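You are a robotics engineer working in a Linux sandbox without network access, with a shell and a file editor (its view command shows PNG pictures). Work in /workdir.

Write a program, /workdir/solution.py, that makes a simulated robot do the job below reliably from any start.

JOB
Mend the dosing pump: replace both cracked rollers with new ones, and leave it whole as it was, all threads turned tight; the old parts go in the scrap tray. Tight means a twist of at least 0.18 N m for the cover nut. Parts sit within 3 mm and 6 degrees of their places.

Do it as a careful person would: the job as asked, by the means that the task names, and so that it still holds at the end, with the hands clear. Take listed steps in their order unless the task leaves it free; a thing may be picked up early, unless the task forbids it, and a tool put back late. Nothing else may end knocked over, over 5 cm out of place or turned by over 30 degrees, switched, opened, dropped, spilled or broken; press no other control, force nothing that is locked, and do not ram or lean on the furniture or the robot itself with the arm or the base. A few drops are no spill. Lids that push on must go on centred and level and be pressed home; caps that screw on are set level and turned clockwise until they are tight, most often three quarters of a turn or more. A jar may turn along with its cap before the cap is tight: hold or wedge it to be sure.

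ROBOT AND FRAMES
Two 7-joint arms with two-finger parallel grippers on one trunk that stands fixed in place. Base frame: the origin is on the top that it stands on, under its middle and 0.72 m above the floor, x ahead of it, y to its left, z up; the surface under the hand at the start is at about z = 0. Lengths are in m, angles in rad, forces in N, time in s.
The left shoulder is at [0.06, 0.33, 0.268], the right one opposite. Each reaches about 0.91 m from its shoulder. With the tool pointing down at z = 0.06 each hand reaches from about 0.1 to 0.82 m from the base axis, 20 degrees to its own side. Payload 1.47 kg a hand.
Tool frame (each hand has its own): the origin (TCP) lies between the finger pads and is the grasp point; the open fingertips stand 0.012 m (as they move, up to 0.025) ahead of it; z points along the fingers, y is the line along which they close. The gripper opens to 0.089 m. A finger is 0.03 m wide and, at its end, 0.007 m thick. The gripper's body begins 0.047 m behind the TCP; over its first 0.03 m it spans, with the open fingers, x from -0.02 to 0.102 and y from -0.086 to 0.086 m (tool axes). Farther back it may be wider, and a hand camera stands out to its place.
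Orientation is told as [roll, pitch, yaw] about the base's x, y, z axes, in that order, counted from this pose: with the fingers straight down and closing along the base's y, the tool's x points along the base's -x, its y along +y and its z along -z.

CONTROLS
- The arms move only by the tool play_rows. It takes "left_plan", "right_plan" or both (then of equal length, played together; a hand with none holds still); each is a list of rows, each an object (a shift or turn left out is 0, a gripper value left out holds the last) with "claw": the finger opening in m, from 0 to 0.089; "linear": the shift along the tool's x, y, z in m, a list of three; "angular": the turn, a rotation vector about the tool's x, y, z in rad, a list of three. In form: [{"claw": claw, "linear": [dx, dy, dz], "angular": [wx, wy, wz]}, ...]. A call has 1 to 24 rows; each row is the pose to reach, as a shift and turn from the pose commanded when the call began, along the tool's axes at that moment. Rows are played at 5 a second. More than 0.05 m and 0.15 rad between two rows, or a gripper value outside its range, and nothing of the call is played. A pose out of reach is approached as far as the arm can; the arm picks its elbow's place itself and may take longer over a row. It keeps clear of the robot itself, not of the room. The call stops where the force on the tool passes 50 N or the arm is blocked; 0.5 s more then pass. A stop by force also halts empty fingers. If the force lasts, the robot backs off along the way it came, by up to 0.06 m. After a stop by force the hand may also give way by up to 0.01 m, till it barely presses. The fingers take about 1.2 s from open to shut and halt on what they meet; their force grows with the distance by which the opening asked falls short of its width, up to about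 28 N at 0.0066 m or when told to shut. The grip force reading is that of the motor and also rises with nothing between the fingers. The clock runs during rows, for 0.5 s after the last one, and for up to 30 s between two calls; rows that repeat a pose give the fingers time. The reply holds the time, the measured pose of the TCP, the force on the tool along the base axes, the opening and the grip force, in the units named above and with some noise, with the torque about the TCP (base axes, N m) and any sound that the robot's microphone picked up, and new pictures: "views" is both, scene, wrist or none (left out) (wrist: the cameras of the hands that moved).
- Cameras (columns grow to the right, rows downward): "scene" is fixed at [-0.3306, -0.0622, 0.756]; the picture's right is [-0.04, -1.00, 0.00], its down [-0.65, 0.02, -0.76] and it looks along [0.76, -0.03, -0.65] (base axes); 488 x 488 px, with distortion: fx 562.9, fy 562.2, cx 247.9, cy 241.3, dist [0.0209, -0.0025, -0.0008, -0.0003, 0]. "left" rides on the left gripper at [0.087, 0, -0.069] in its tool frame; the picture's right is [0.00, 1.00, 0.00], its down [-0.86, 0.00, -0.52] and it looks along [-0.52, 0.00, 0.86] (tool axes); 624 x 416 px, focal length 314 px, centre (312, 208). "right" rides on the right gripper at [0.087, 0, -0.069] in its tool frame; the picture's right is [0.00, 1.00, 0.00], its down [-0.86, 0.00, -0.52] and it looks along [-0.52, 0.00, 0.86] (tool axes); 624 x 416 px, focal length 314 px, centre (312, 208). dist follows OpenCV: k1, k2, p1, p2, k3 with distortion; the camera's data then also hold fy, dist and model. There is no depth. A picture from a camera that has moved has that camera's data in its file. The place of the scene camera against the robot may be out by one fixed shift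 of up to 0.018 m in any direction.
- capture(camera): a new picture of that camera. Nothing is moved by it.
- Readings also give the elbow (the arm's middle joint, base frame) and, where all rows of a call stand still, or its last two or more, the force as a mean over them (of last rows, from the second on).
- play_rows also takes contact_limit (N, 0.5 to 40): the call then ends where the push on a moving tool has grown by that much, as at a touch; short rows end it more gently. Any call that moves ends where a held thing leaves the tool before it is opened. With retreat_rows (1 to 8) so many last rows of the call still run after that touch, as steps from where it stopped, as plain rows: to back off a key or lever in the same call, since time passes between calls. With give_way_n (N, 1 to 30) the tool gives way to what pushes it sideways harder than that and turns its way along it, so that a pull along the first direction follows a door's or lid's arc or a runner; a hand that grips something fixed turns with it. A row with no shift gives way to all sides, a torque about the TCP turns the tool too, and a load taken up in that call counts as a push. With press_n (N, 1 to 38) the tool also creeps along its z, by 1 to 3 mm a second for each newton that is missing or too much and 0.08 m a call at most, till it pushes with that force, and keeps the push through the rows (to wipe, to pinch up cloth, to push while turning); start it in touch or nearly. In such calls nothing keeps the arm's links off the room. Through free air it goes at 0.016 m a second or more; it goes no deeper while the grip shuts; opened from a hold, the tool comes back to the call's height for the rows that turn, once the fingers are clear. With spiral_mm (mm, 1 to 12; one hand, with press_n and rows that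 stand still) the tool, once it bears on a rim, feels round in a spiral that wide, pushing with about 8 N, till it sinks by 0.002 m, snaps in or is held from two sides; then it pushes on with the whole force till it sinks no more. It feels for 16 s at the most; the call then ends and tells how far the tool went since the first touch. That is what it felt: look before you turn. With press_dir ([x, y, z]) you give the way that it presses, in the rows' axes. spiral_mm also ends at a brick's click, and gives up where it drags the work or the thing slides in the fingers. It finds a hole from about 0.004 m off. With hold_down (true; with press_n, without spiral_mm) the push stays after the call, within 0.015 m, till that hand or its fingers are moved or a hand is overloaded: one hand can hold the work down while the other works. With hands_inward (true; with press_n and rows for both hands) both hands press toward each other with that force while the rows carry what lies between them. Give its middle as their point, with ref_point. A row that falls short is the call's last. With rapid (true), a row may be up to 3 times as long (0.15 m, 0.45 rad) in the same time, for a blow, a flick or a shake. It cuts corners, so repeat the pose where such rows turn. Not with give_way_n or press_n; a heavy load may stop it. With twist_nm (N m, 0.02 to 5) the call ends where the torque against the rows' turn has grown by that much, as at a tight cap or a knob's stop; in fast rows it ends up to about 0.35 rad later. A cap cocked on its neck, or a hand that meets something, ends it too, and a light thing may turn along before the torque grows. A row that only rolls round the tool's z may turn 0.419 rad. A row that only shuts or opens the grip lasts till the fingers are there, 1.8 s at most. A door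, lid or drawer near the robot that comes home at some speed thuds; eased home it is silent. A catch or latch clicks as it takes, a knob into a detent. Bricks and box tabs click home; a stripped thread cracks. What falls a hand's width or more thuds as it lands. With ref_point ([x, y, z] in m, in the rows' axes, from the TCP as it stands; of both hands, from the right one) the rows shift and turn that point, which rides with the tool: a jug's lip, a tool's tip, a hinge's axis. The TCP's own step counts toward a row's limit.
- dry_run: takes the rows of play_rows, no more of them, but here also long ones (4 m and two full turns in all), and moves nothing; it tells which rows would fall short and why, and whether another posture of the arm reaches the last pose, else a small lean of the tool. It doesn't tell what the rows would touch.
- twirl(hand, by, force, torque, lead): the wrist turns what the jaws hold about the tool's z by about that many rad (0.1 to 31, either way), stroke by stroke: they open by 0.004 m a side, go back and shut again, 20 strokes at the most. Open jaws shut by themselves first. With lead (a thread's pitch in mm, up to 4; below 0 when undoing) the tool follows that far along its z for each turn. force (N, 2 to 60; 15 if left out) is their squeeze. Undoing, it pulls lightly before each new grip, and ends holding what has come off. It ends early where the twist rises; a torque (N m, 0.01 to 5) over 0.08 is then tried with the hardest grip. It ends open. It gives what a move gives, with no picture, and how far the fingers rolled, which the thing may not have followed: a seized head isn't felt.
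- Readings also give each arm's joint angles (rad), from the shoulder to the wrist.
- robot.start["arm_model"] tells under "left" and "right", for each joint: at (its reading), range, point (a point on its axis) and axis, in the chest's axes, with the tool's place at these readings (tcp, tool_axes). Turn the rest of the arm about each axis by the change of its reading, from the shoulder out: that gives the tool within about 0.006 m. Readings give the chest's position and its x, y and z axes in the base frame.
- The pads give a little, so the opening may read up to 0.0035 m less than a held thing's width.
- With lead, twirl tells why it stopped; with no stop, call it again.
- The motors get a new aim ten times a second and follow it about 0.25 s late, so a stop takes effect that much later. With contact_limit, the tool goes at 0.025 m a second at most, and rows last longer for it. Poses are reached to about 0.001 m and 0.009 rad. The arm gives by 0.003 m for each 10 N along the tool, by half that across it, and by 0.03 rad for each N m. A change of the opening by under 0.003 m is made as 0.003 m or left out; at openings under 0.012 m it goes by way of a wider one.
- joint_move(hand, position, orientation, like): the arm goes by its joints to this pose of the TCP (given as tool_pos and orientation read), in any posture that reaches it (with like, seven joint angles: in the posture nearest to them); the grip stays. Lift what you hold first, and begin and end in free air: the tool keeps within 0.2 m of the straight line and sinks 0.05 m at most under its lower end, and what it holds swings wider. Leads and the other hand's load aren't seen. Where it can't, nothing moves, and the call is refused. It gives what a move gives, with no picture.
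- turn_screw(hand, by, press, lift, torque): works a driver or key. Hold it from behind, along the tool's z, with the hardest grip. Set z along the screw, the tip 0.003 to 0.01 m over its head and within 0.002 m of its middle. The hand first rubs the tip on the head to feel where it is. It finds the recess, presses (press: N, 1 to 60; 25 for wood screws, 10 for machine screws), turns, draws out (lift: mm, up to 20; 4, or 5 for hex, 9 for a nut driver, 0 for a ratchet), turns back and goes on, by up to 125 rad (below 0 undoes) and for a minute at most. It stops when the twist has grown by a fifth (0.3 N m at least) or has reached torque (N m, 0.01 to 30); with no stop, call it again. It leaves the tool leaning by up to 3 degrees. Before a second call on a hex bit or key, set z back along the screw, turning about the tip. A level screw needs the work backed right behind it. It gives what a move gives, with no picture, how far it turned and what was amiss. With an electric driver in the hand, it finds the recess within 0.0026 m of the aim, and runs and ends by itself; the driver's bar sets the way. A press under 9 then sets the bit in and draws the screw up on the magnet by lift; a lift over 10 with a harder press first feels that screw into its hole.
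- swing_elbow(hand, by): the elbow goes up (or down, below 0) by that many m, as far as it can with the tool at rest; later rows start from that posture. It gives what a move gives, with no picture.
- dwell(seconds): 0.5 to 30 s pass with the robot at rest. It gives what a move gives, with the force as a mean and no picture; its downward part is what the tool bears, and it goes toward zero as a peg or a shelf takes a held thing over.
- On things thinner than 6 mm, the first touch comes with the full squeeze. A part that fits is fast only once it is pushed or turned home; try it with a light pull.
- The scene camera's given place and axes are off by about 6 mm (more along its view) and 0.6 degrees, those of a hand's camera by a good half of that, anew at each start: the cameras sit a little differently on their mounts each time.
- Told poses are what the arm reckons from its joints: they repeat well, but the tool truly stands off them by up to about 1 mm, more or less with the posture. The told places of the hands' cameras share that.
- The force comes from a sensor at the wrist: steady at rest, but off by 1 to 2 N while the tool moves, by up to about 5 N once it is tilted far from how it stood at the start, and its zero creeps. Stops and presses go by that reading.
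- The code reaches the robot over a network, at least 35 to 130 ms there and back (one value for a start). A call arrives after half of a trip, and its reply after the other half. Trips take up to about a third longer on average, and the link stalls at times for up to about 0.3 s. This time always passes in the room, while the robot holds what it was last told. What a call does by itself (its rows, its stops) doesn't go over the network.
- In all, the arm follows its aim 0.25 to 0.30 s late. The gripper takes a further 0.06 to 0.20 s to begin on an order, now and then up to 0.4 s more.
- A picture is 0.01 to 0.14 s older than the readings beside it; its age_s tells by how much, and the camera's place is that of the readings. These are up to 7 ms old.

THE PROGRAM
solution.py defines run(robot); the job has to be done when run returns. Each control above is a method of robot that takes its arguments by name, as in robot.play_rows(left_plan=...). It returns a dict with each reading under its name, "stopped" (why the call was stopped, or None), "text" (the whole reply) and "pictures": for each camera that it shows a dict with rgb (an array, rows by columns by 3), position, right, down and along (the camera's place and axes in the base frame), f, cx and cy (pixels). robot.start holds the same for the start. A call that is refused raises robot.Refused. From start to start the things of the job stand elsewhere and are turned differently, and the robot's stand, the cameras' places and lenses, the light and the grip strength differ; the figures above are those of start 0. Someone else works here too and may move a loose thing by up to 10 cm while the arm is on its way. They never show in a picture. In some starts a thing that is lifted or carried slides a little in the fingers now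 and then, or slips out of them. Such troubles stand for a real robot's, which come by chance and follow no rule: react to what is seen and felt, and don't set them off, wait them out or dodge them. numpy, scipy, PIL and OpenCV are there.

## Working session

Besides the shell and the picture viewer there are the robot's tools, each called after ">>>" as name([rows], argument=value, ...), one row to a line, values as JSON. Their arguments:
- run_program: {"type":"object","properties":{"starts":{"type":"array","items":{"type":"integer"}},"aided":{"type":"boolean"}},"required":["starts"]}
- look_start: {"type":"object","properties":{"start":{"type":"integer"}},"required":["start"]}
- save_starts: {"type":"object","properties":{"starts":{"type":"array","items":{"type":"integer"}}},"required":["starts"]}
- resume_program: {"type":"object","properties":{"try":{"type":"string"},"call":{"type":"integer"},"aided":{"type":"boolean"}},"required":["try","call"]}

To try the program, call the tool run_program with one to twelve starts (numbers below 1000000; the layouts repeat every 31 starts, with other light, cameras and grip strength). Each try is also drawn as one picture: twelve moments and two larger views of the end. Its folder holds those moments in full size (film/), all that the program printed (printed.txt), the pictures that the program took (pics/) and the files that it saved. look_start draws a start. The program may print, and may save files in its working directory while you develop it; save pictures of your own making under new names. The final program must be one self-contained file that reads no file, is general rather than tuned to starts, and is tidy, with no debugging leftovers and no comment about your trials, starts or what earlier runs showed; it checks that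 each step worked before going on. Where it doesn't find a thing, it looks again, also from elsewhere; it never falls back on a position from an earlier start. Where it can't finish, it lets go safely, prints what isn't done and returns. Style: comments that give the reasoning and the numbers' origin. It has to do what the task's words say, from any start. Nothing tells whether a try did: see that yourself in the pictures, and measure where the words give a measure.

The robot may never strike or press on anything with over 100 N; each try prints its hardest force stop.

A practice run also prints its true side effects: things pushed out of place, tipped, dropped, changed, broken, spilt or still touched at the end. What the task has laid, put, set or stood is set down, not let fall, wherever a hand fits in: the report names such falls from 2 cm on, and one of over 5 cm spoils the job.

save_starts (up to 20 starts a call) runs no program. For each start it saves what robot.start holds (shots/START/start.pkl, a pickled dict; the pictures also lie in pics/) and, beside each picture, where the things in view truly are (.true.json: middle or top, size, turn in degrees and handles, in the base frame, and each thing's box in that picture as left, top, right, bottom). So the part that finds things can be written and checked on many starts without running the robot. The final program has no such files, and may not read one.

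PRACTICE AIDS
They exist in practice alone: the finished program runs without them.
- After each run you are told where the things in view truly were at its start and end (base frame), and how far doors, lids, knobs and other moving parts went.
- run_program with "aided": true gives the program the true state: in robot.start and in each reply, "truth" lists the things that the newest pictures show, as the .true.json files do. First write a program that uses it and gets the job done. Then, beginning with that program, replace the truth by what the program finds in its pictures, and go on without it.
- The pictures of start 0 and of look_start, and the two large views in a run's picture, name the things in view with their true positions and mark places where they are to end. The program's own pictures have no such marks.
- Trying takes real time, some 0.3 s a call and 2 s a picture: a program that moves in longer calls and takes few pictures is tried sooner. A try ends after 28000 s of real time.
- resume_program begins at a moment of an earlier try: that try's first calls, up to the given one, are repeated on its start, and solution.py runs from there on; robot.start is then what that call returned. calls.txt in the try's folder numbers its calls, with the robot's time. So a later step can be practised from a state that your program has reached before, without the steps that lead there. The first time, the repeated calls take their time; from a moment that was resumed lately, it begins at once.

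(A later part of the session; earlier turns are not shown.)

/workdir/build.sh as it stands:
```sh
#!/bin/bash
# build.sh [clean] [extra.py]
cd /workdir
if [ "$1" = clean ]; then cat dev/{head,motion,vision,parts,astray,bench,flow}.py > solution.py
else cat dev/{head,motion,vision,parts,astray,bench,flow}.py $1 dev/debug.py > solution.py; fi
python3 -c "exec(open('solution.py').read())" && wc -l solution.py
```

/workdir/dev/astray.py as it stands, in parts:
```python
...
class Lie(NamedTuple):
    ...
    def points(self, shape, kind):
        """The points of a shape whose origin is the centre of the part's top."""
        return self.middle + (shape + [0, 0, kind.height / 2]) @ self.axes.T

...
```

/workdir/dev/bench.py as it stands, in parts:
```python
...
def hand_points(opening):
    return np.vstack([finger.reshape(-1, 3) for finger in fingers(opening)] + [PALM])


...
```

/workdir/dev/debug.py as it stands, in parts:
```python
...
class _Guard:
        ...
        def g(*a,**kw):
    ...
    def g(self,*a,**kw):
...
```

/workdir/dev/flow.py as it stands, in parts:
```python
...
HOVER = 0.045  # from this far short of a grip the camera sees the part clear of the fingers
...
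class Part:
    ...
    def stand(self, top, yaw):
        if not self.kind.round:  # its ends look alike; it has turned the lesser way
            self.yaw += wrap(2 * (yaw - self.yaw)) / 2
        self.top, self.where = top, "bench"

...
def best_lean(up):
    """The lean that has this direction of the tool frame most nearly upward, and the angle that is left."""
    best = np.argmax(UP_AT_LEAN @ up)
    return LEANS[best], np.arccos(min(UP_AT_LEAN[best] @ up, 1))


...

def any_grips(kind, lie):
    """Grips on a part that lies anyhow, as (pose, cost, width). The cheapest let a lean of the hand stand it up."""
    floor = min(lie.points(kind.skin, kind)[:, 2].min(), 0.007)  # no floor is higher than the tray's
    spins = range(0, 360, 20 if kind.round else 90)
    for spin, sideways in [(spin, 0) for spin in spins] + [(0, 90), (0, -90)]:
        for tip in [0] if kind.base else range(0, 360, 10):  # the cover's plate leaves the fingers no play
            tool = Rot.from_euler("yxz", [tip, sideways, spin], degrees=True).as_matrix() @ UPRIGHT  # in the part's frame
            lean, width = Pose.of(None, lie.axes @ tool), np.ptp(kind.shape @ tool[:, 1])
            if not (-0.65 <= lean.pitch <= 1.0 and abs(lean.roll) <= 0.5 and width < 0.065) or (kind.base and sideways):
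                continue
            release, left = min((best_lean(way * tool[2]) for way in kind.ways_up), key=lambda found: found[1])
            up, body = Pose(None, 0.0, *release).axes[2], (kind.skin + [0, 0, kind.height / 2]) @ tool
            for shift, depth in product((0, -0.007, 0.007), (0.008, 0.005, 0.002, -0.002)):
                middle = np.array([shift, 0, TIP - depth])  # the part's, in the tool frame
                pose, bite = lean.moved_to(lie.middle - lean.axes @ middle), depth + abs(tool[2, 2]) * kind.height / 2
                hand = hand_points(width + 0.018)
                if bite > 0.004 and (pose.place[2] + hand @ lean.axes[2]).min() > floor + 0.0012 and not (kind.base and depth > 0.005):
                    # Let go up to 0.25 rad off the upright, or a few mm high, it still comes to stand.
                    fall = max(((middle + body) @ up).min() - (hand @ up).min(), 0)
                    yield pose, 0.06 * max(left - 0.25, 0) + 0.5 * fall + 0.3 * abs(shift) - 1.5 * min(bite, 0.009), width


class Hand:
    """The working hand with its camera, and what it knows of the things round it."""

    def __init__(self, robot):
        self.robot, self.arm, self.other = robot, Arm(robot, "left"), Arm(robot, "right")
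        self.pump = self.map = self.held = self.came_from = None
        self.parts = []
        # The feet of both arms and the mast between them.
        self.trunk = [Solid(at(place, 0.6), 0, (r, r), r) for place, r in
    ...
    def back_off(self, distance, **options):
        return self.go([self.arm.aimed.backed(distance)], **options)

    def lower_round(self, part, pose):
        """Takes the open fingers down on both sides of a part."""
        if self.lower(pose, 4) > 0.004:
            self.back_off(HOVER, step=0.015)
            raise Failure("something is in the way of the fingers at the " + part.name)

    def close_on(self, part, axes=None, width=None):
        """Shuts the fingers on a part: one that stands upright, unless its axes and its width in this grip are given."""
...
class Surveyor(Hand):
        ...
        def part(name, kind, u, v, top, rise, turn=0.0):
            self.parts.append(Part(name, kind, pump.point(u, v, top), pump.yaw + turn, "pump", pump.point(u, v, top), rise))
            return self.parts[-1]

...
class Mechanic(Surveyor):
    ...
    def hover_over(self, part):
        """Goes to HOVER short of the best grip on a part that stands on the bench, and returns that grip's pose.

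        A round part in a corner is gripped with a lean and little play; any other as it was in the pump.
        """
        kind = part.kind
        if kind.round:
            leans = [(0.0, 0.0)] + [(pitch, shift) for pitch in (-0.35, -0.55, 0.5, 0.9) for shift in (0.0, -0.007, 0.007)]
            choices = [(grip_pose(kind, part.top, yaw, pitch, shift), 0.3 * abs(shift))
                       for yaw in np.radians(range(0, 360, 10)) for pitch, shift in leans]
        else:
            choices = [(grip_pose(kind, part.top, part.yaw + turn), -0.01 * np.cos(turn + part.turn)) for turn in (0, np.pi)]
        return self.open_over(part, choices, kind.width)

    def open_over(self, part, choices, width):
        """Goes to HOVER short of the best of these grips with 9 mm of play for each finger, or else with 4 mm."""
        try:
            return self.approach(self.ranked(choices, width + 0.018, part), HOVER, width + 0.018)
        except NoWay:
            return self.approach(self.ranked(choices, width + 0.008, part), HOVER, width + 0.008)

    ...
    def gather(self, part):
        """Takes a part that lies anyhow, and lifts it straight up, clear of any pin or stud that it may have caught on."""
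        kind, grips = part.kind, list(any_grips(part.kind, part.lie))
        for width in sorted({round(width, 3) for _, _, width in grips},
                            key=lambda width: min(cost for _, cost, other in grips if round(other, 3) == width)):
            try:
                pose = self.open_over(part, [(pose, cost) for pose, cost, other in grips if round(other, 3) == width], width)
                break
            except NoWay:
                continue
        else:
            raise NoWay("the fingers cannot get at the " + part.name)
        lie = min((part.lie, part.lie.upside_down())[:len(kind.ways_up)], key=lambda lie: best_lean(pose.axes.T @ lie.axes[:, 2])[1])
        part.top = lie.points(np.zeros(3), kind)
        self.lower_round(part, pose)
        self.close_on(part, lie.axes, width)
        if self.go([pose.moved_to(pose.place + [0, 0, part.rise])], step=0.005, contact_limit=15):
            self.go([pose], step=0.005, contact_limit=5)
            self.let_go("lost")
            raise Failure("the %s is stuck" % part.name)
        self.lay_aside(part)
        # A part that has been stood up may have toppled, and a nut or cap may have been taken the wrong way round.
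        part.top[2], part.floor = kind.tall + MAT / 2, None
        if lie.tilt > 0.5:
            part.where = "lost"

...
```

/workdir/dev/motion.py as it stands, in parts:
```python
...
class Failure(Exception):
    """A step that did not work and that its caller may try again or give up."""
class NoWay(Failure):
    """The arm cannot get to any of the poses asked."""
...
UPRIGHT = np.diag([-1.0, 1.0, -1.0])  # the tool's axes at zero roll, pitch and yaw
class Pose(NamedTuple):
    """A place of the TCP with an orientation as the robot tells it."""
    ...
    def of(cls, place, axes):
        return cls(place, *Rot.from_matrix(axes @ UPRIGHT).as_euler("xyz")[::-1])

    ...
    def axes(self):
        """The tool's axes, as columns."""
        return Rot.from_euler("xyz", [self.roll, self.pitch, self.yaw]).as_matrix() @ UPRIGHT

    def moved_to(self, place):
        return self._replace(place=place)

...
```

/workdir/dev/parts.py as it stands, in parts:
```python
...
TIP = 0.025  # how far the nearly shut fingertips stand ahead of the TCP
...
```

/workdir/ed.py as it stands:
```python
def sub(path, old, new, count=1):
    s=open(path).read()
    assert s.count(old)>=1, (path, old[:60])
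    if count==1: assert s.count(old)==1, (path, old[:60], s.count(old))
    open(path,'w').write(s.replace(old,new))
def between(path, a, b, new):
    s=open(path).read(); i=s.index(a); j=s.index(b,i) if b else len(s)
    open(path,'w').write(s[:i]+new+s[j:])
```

```bash
cd /workdir && cat dev/debug.py; cat dev/lim.py; cat t24.py; cat ed.py; cat t_lib.py; cat dset.py
```

```text
# ---- practice only: logging and hard limits on a try ----
import time as _time, traceback as _tb, json as _json
GUARD_N,GUARD_S=globals().get('GUARD_N',900),globals().get('GUARD_S',1800)
class _Abort(BaseException): pass
_S={'t':0,'n':0,'truth':{},'dry':0,'pic':0,'m':None}
def _log(*a): print('[%d %.0fs]'%(_S['n'],_S['t']),*a)
def _r(x,k=1000,d=1): return np.round(np.asarray(x,float)*k,d).tolist()
import os as _os, random as _random
_START=int((re.findall(r'start(\d+)',_os.getcwd()) or [0])[0]); _RND=_random.Random(_START)
DROP=globals().get('DROP',lambda part,n,rnd:False)   # whether the n-th carry of this part is dropped
def _maybe_drop(kw):
    m=_S['m']; part=getattr(m,'held',None)
    if not part or 'press_n' in kw: return False
    key=[x for x in kw if 'plan' in x][0]; rows=kw[key]; c=_S.get('carry')
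    if c is None or c['grip'] is not part.held_axes: c=_S['carry']={'grip':part.held_axes,'z':m.arm.aim[2],'left':None}
    for j,row in enumerate(rows):
        z=(m.arm.aim+m.arm.aim_axes@np.array(row.get('linear',[0,0,0.])))[2]
        if c['left'] is None and z>c['z']+0.03:
            part.carries=getattr(part,'carries',0)+1
            c['left']=_RND.randint(0,14) if DROP(part,part.carries,_RND) else 1e9
        if c['left'] is not None:
            c['left']-=1
            if c['left']<0:
                c['left']=1e9; rows=[dict(r) for r in (rows+rows[-1:]*4)[:min(j+5,24)]]
                for r in rows[j:]: r['claw']=min(m.arm.width+0.012,0.089)
                kw[key]=rows; _log('  TESTDROP',part.name,'z',_r(z)); return True
    return False
class _Guard:
    def __init__(s,robot,calls,secs):
        s._r=robot; s._calls=calls; s._end=_time.time()+secs; s.start=robot.start; s.Refused=robot.Refused
    def __getattr__(s,k):
        f=getattr(s._r,k)
        def g(*a,**kw):
            _S['n']+=1
            if _S['n']>s._calls or _time.time()>s._end: raise _Abort()
            dropped=k=='play_rows' and _maybe_drop(kw)
            try:
                r=f(*a,**kw)
                if dropped:
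                    _S['n']+=1; key=[x for x in kw if 'plan' in x][0]; r=f(**{key:[{'claw':0.0}]}); r['stopped']='test drop'
            except s.Refused as e: _log('REFUSED',k,e); raise
            _S['t']=r.get('t',_S['t'])
            if 'truth' in r and k=='capture': _S['truth']=r['truth']
            if k=='dry_run':
                _S['dry']+=1
                if 'short' in r['text']: _log('  dry',len(list(kw.values())[0]),r['text'][26:190])
            elif k=='capture':
                m=_S['m']; _log('  pic',_json.dumps({'p':_r(m.arm.pose.place,1,4),'o':_r(m.arm.read('orientation'),1,3),'w':m.arm.width}))
            else:
                if k in('swing_elbow','joint_move'): _log('  ',k,r[kw['hand']+'_joint angles'])
                sd=_S['m'].arm.side; t=r['text']; heard=[l for l in t.split('\n') if 'heard' in l or 'reach' in l]
                if r['stopped'] or heard: _log('  ',k,{a:b for a,b in kw.items() if 'plan' not in a},str(r['stopped'])[:75 if 'as much as' in str(r['stopped']) else 200],heard,'p',_r(r[sd+'_tool_pos']),'F',r[sd+'_contact_force'],'w',r[sd+'_grip_width'])
            return r
        return g
_NAME={'nut':'cover nut','cover':'pump cover','rotor cap':'rotor cap','rotor bar':'rotor bar','cracked roller':'cracked roller','new roller':'roller','scrap tray':'scrap tray'}
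def _true(part,top=None):
    top=part.top if top is None else top
    T=[t for t in _S['truth'] if t['name']==_NAME[part.name]]
    if not T: return 'no truth'
    t=min(T,key=lambda t:np.linalg.norm(np.array(t['centre'][:2])-top[:2]))
    return 'err %s tilt %s dyaw %.0f'%(_r(top-at(t['centre'],t['foot_top_z'][1])),t['tilt'],np.degrees(wrap(2*(part.yaw-np.radians(t['yaw'])+(np.pi/2 if part.kind in(COVER,TRAY) else 0)))/2))
def _wrap(cls,name,post=None,pre=True):
    f=getattr(cls,name,None)
    if f is None: return
    def g(self,*a,**kw):
        if pre: _log(name,*[x.name for x in a if isinstance(x,Part)])
        try: r=f(self,*a,**kw)
        except Failure as e:
            if pre: _log(' FAIL',name,e)
            raise
        if post:
            try: o=post(self,r,*a)
            except Exception as e: o='logerr %r'%e
            if not isinstance(o,str) or o: _log(' ',name,'->',str(o).replace('np.float64',''))
        return r
    setattr(cls,name,g)
def _pumperr(m,r,*a):
    T=[t for t in _S['truth'] if t['name']=='pump cover']
    return _r(m.pump.place),round(m.pump.yaw,3),'err',[(_r(m.pump.place-t['centre'][:2]),round(wrap(m.pump.yaw-np.radians(t['yaw'])),3)) for t in T],'mount',_r(m.arm.mount,1,4),'gains',_r(m.arm.gains,1,3),m.arm.side
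_wrap(Mechanic,'find_pump',_pumperr); _wrap(Mechanic,'measure_pump',_pumperr)
_wrap(Mechanic,'park',lambda m,r,a:(a.side,_r(a.pose.place),a.read('joint angles').tolist()))
_wrap(Mechanic,'survey',lambda m,r:[(_r(p.top,1000,0),_true(p)) for p in [m.tray]+m.new_rollers])
_wrap(Mechanic,'recognise',lambda m,r,p,v:(r,_r(p.top),_true(p)),False)
_wrap(Mechanic,'approach',lambda m,r,*a:(_r(r[0],1000,0),round(np.degrees(wrap(r[1]))),round(r[2],2),round(r[3],2),'room',_r(np.ravel(m.room([r],hand_points(m.arm.width),_S.get('skip'))),1000,0),'q',m.arm.read('joint angles').round(1).tolist()),False)
_settle=settle
def settle(view,kind,top,yaw,reaches=(7,4,3)):
    import sys
    r=_settle(view,kind,top,yaw,reaches); fn=sys._getframe(1).f_code.co_name
    if fn!='sightings':
        p=sys._getframe(1).f_locals.get('part'); p=_S['m'].tray if kind is TRAY else p
        _log('  seen',fn,_r(r.top-top),round(r.share,2),_true(p,top) if p else '')
    return r
_wrap(Mechanic,'close_on',lambda m,r,p,*a:(_r(p.offset),_true(p),m.arm.width) if p.kind is not NUT or p.top[2]<.05 else '',False)
_wrap(Mechanic,'free_spots',lambda m,r,p:[(_r(a[:2],1000,0),round(np.degrees(b))) for a,b,c in r[:3]],False)
#,lambda m,r:m.read('joint angles').round(1).tolist() if 'elbow' in m.reply['text'][:60] else '',False)
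_wrap(Mechanic,'lower',lambda m,r,*a:(_r(r),'F',m.arm.read('contact_force').tolist()),False)
_wrap(Mechanic,'reach_for',lambda m,r,*a:_r(r,1,2),False)
_wrap(Mechanic,'wind_up',lambda m,r,*a:(r,round(a[2],2),_r(a[3],1,2),_r(m.arm.pose.place),_r(a[0].top[2])),False)
_wrap(Arm,'roll',lambda m,r,*a:(round(r,2),'z',_r(m.pose.place[2]),'F',m.read('contact_force').tolist(),'T',m.read('ft_torque')[2],'w',m.width) if m.width<0.03 and abs(r)>.16 else '',False)
for _n in ('search','take_out','pick_up','lay_aside','scrap','put_in','fetch','unscrew','tighten','leave','gather','inspect'): _wrap(Mechanic,_n)
_wrap(Mechanic,'examine',lambda m,r,p,v,ray:(len(v),_r(r.middle,1000,0),'tilt',round(np.degrees(r.tilt)),'merit',round(r.merit,2),_true(p,r.middle)),False)
_wrap(Mechanic,'suspects',lambda m,r,p,v:[(_r(l.middle,1000,0),round(l.merit,2)) for l,_ in r[:4]],False)
_wrap(Mechanic,'search',lambda m,r,p:(p.where,_r(p.top)),False)
_rk=Mechanic.ranked
def _rk2(self,c,o,skip):
    _S['skip']=skip; t=_time.process_time(); r=_rk(self,c,o,skip); _log('  ranked',len(r),'of',len(c),'%.1f s'%(_time.process_time()-t)); return r
Mechanic.ranked=_rk2
_init=Mechanic.__init__
def _i(self,robot): _init(self,robot); _S['m']=self
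Mechanic.__init__=_i
_run=run
def run(robot):
    import signal,sys,io
    def _al(*a): raise _Abort()
    try:
        signal.signal(signal.SIGALRM,_al); signal.alarm(GUARD_S+120)
    except Exception as e: print('no alarm',e)
    t=_time.time(); out=sys.stdout; buf=open('log.txt','w',buffering=1); sys.stdout=buf
    try: _run(_Guard(robot,GUARD_N,GUARD_S))
    except _Abort: print('GUARD ABORT')
    except Exception: print('CRASH',_tb.format_exc())
    sys.stdout=out; buf.close()
    L=open('log.txt').read().split('\n')
    key=[l[:170] for l in L if not l.startswith('[') and l]
    print('\n'.join(key[-10:])); print('calls %d dry %d robot %.0f s wall %.0f s'%(_S['n'],_S['dry'],_S['t'],_time.time()-t))
GUARD_N,GUARD_S=1000,1900
from t23 import *
class FA(Arm):
    def __init__(s,side): s.side=side; s.sign=1 if side=='left' else -1; s.shoulder=np.array([.06,.33*s.sign])
for d in samples():
    if len(d['views'])<3: continue
    m,part=fake(d); kind=d['kind']; m.arm=FA(d['side']); m.other=FA('right' if d['side']=='left' else 'left')
    wide=d['views'][-4] if len(d['views'])>=4 else d['views'][0]; close=d['views'][-3:] if len(d['views'])>=4 else d['views'][1:]
    c=d['c']+([0,0,0.029] if kind is COVER else 0)
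    lie=m.examine(part,close,wide.on_plane(wide.project(c),np.arange(0.17,0.004,-0.001)[:,None]))
    m.note_lie(part,lie); s='%s %s t%d z%.0f %s'%(d['id'],d['name'][-7:],d['truth']['tilt'],c[2]*1000,part.where)
    if part.where=='astray':
        t=time.time(); G=list(any_grips(kind,part.lie)); s+=' grips %d'%len(G)
        for w in sorted({round(g[2],3) for g in G}):
            ch=[g[:2] for g in G if round(g[2],3)==w]
            for play in (0.018,0.008):
                R=m.ranked(ch,w+play,part)
                if R: break
            s+=' | w%.0f p%.0f ok %d'%(w*1000,play*1000,len(R))
            if R:
                p=R[0]; l=min((best_lean(way*p.axes.T@part.lie.axes[:,2]) for way in kind.ways_up),key=lambda f:f[1])
                s+=' pitch %.2f roll %.2f -> %s left %.2f mid %s'%(p.pitch,p.roll,l[0],l[1],np.round(p.axes.T@(part.lie.middle-p.place)*1000)[::2])
        s+=' %.0fs'%(time.time()-t)
    print(s)
def sub(path, old, new, count=1):
    s=open(path).read()
    assert s.count(old)>=1, (path, old[:60])
    if count==1: assert s.count(old)==1, (path, old[:60], s.count(old))
    open(path,'w').write(s.replace(old,new))
def between(path, a, b, new):
    s=open(path).read(); i=s.index(a); j=s.index(b,i) if b else len(s)
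    open(path,'w').write(s[:i]+new+s[j:])
import sys,pickle,os,glob,json
import numpy as np
src=''.join(open(f'dev/{n}.py').read() for n in ['head','motion','vision','parts','astray','bench'] if os.path.exists(f'dev/{n}.py'))
exec(src)
from show import P
from mont import mont
def bgr(v): return cv2.cvtColor(np.clip(v.rgb,0,255).astype(np.uint8),cv2.COLOR_RGB2BGR)
def draw(im,v,pts,col=(0,255,255)):
    h=cv2.convexHull((v.project(pts)*16).astype(np.int32)); cv2.polylines(im,[h],True,col,1,cv2.LINE_AA,4)
def load_pic(f):
    d=json.load(open(f[:-4]+'.json')); d['rgb']=cv2.cvtColor(cv2.imread(f),cv2.COLOR_BGR2RGB); return d
def run_meta(run):
    L=open('runs/%s/log.txt'%run).read().split('\n')
    l=[x for x in L if 'measure_pump ->' in x][0]
    t=eval(l.split('->')[1].replace('np.float64',''))
    return Pump(np.array(t[0])/1000,t[1]),np.array(t[5]),np.array(t[7],np.float32),t[8]
def run_views(run):
    """all captures of a run as {log call number: View}; v.tag = step in the log"""
    pump,mount,gains,side=run_meta(run)
    L=[];tag=''
    for x in open('runs/%s/log.txt'%run):
        if '   pic {' in x: L.append((int(x[1:].split()[0]),json.loads(x.split('pic ')[1]),tag))
        elif x.startswith('[') and x.split('] ')[1][0]!=' ': tag=x.split('] ')[1].strip()
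    fs=[f for f in sorted(glob.glob('runs/%s/pics/*.png'%run),key=lambda f:int(f.split('/')[-1].split('_')[0])) if '/000_' not in f]
    assert len(fs)==len(L),(len(fs),len(L))
    out={}
    for f,(n,l,tag) in zip(fs,L):
        ax=Pose(None,*l['o'][::-1]).axes; d=load_pic(f); own=side in f
        v=View(d,gains if own else white_balance(d),mount*own,[np.array(l['p'])+b@ax.T for b in finger_bodies(l['w'])]); v.pos,v.tool,v.w,v.tag,v.own,v.yaw=np.array(l['p']),ax,l['w'],tag,own,l['o'][2]; out[n]=v
    return pump,out
def crop(im,v,p,half=70,k=3):
    c=v.project(np.array(p)).round().astype(int); im=cv2.copyMakeBorder(im,half,half,half,half,0); c=np.clip(c,0,[623,415])
    return cv2.resize(im[c[1]:c[1]+2*half,c[0]:c[0]+2*half],None,fx=k,fy=k,interpolation=cv2.INTER_CUBIC)
from t_lib import *
exec(open('dev/flow.py').read())
KINDS={'nut':NUT,'cover':COVER,'rotor cap':CAP,'rotor bar':BAR,'cracked roller':OLD_ROLLER,'new roller':NEW_ROLLER,'scrap tray':TRAY}
def samples(pat='02[56]'):
    out=[]
    for f in sorted(glob.glob('runs/%s_start*/data.pkl'%pat)):
        for k,d in enumerate(pickle.load(open(f,'rb'))):
            vs=[]
            for dd in d['views']:
                v=View.__new__(View); v.__dict__.update(dd); v.soft,v.light=blurred(v.rgb,0.7),v.rgb.mean(2); vs.append(v)
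            d['views']=vs; d['id']=f.split('start')[1].split('/')[0]+'.%d'%k; d['kind']=KINDS[d['name']]
            if d['truth']: d['c']=np.array(d['truth']['centre']); out.append(d)
    return out
def gam(im,g=.7): return np.clip((im/255.)**g*255,0,255).astype(np.uint8)
if __name__=='__main__':
    S=samples(); print(len(S))
    ims=[];lab=[]
    for d in S:
        if d['name'] in sys.argv[1].split(',') and len(d['views'])==4:
            for v in d['views'][:3]:
                ims.append(crop(gam(bgr(v)),v,d['c'],45,2)); lab.append(d['id']+' t%d'%d['truth']['tilt'])
    mont(ims,'v/a.png',9,1,lab)
```

```bash
cd /workdir && python3 - <<'EOF'
from ed import *
between('dev/flow.py','def any_grips(kind, lie):','class Hand:','''def any_grips(kind, lie):
    """Grips on a part that lies anyhow, as (width, [(pose, cost), ...]). The cheapest let a lean of the hand stand it up."""
    floor = min(lie.points(kind.skin, kind)[:, 2].min(), 0.007)  # no floor is higher than the tray's
    turns = [(spin, 0) for spin in range(0, 360, 15 if kind.round else 90)]
    # The cover's plate lets the fingers come from straight above only, and 13 mm down its handle.
    turns, tips = (turns, [0]) if kind.base else (turns + [(0, 90), (0, -90)], range(0, 360, 10))
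    depths, grips = (0.008, 0.005, 0.002, -0.002)[bool(kind.base):], {}
    for (spin, sideways), tip in product(turns, tips):
        tool = Rot.from_euler("yxz", [tip, sideways, spin], degrees=True).as_matrix() @ UPRIGHT  # in the part's frame
        lean = Pose.of(None, lie.axes @ tool)
        width = round(np.ptp(kind.shape @ tool[:, 1]), 3)
        if not (-0.65 <= lean.pitch <= 1.0 and abs(lean.roll) <= 0.5 and width < 0.065):
            continue
        release, left = min((best_lean(way * tool[2]) for way in kind.ways_up), key=lambda found: found[1])
        up, hand = Pose(None, 0.0, *release).axes[2], hand_points(width + 0.018)
        body = (kind.skin + [0, 0, kind.height / 2]) @ tool
        for shift, depth in product((0, -0.007, 0.007), depths):
            middle = np.array([shift, 0, TIP - depth])  # the part's, in the tool frame
            pose, bite = lean.moved_to(lie.middle - lean.axes @ middle), depth + abs(tool[2, 2]) * kind.height / 2
            if bite > 0.004 and (pose.place[2] + hand @ lean.axes[2]).min() > floor + 0.0012:
                # Let go up to 0.25 rad off the upright, or a few mm high, it still comes to stand.
                fall = max(((middle + body) @ up).min() - (hand @ up).min(), 0)
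                cost = 0.06 * max(left - 0.25, 0) + 0.5 * fall + 0.3 * (abs(shift) + abs(width - kind.width))
                grips.setdefault(width, []).append((pose, cost - 2 * min(bite, 0.01)))
    return sorted(grips.items(), key=lambda item: min(cost for _, cost in item[1]))


''')
between('dev/flow.py','''        kind, grips = part.kind, list(any_grips''','''        else:
            raise NoWay("the fingers cannot get at''','''        kind = part.kind
        for width, choices in any_grips(kind, part.lie):
            try:
                pose = self.open_over(part, choices, width)
                break
            except NoWay:
                continue
''')
sub('dev/flow.py','''            self.back_off(HOVER, step=0.015)
            raise Failure("something is in the way''','''            self.back_off(HOVER, step=0.015)
            if part.where != "pump":
                part.where, part.missed = "lost", True
            raise Failure("something is in the way''')
sub('t24.py',"G=list(any_grips(kind,part.lie)); s+=' grips %d'%len(G)","G=any_grips(kind,part.lie)")
sub('t24.py',"""        for w in sorted({round(g[2],3) for g in G}):
            ch=[g[:2] for g in G if round(g[2],3)==w]
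""","""        for w,ch in G:
""")
sub('t24.py',"""np.round(p.axes.T@(part.lie.middle-p.place)*1000)[::2])
""","""np.round(p.axes.T@(part.lie.middle-p.place)*1000)[::2]); break
""")
EOF
./build.sh dev/lim.py && (timeout 560 python3 t24.py > t24.out 2>&1; cat t24.out)
```

```text
1958 solution.py
157.0  roller t90 z9 astray | w18 p18 ok 36 pitch -0.36 roll -0.00 -> (1.0, 0.0) left 0.22 mid [ 7. 20.] 0s
157.1  roller t90 z12 astray | w18 p18 ok 33 pitch -0.32 roll 0.00 -> (1.0, 0.0) left 0.22 mid [ 7. 20.] 0s
157.2 nut t0 z118 astray | w26 p18 ok 542 pitch 0.02 roll 0.02 -> (0.0, 0.0) left 0.00 mid [ 0. 23.] 7s
157.3 nut t87 z122 astray | w26 p18 ok 99 pitch 0.64 roll -0.00 -> (-0.65, 0.0) left 0.22 mid [-7. 20.] 1s
157.4 tor cap t90 z60 astray | w18 p8 ok 0 | w13 p8 ok 0 6s
157.5 tor bar t0 z82 pump
159.0  roller t90 z9 astray | w18 p18 ok 51 pitch -0.60 roll 0.00 -> (1.0, 0.0) left 0.22 mid [-0. 23.] 1s
159.1  roller t14 z14 astray | w18 p18 ok 423 pitch 0.20 roll -0.12 -> (0.0, 0.0) left 0.00 mid [ 0. 27.] 11s
159.2 cover t0 z134 astray | w12 p18 ok 18 pitch -0.00 roll 0.02 -> (0.0, 0.0) left 0.00 mid [-0. 23.] 0s
158.0  roller t0 z15 bench
160.0  roller t90 z12 astray | w18 p8 ok 0 | w24 p18 ok 3 pitch -0.17 roll -0.01 -> (0.0, -0.5) left 1.07 mid [ 7. 20.] 1s
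160.1  roller t90 z12 astray | w18 p18 ok 8 pitch 0.85 roll -0.00 -> (-0.65, 0.0) left 0.05 mid [-7. 23.] 1s
160.2 nut t0 z118 astray | w26 p18 ok 383 pitch 0.01 roll -0.00 -> (0.0, 0.0) left 0.00 mid [ 0. 23.] 7s
160.3 nut t0 z118 astray | w26 p18 ok 523 pitch 0.00 roll 0.00 -> (0.0, 0.0) left 0.00 mid [-0. 23.] 6s
160.4 cover t68 z91 astray | w55 p18 ok 18 pitch -0.63 roll -0.07 -> (0.0, 0.0) left 0.00 mid [-0. 23.] 0s
162.1  roller t0 z12 bench
162.2 cover t6 z130 astray | w12 p18 ok 18 pitch -0.08 roll 0.08 -> (0.0, 0.0) left 0.00 mid [-0. 23.] 0s
163.0  roller t90 z12 astray | w18 p18 ok 27 pitch 0.67 roll -0.00 -> (-0.65, 0.0) left 0.22 mid [-7. 23.] 0s
164.0  roller t0 z15 bench
164.1  roller t90 z9 astray | w18 p18 ok 22 pitch 0.51 roll -0.00 -> (-0.65, 0.0) left 0.40 mid [-7. 23.] 0s
164.2 nut t0 z118 astray | w26 p18 ok 103 pitch 0.01 roll 0.01 -> (0.0, 0.0) left 0.00 mid [ 0. 23.] 6s
164.3 nut t87 z16 astray | w26 p18 ok 36 pitch -0.18 roll -0.00 -> (-0.65, -0.5) left 1.08 mid [ 0. 17.] 1s
165.0  roller t37 z18 astray | w18 p18 ok 286 pitch -0.06 roll 0.00 -> (-0.65, 0.0) left 0.05 mid [ 0. 23.] 5s
165.1 cover t0 z117 pump
166.0  roller t0 z15 bench
166.1  roller t90 z12 astray | w18 p18 ok 49 pitch -0.35 roll 0.00 -> (1.0, 0.0) left 0.22 mid [ 0. 23.] 1s
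166.2 nut t0 z9 bench
166.3 nut t0 z12 bench
166.4 tor cap t180 z10 astray | w18 p18 ok 139 pitch -0.36 roll 0.10 -> (1.0, 0.5) left 1.39 mid [ 7. 23.] 2s
166.5 tor bar t0 z82 pump
167.0  roller t90 z9 astray | w18 p8 ok 2 pitch -0.15 roll 0.00 -> (1.0, 0.0) left 0.40 mid [-7. 23.] 1s
167.1  roller t90 z12 astray | w18 p18 ok 24 pitch -0.30 roll 0.00 -> (1.0, 0.0) left 0.22 mid [ 7. 20.] 1s
167.2 nut t88 z122 astray | w26 p18 ok 42 pitch -0.29 roll 0.00 -> (1.0, 0.0) left 0.22 mid [ 7. 17.] 2s
167.3 nut t0 z118 astray | w26 p18 ok 271 pitch 0.00 roll -0.00 -> (0.0, 0.0) left 0.00 mid [-0. 23.] 7s
167.4 tor cap t0 z10 bench
167.5 tor bar t180 z8 bench
167.6  roller t0 z19 astray | w18 p18 ok 517 pitch 0.00 roll 0.00 -> (0.0, 0.0) left 0.00 mid [ 7. 17.] 13s
167.7  roller t0 z19 astray | w18 p8 ok 49 pitch -0.00 roll 0.00 -> (0.0, 0.0) left 0.00 mid [-0. 27.] 27s
168.0  roller t90 z12 astray | w18 p18 ok 12 pitch -0.35 roll -0.00 -> (1.0, 0.0) left 0.22 mid [-0. 23.] 1s
168.1  roller t90 z12 astray | w18 p18 ok 13 pitch -0.18 roll 0.00 -> (1.0, 0.0) left 0.40 mid [ 0. 20.] 1s
168.3 cover t0 z134 astray | w12 p18 ok 18 pitch 0.01 roll -0.03 -> (0.0, 0.0) left 0.00 mid [ 0. 20.] 0s
169.0  roller t0 z15 bench
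169.1  roller t90 z12 astray | w18 p8 ok 1 pitch -0.03 roll -0.25 -> (1.0, 0.0) left 0.22 mid [-7. 23.] 3s
169.2 nut t0 z118 astray | w26 p18 ok 896 pitch 0.01 roll 0.00 -> (0.0, 0.0) left 0.00 mid [-0. 23.] 7s
169.3 nut t180 z9 astray | w26 p18 ok 221 pitch -0.18 roll -0.00 -> (1.0, -0.5) left 1.90 mid [-7. 23.] 8s
169.4 tor cap t90 z96 astray | w18 p18 ok 143 pitch -0.36 roll 0.00 -> (1.0, 0.0) left 0.22 mid [ 0. 17.] 2s
169.5 tor bar t0 z8 bench
169.6  roller t90 z9 astray | w18 p18 ok 54 pitch -0.34 roll 0.00 -> (1.0, 0.0) left 0.22 mid [ 0. 23.] 0s
169.7  roller t0 z65 pump
170.0  roller t90 z12 astray | w18 p18 ok 57 pitch -0.36 roll -0.00 -> (1.0, 0.0) left 0.22 mid [ 7. 20.] 0s
170.1  roller t0 z15 bench
170.2 nut t0 z12 bench
170.3 nut t87 z13 astray | w26 p8 ok 0 | w18 p8 ok 0 2s
170.4 tor cap t0 z10 bench
170.5 tor bar t180 z8 bench
170.6  roller t90 z60 astray | w18 p8 ok 0 | w24 p8 ok 0 7s
170.7  roller t0 z65 pump
```

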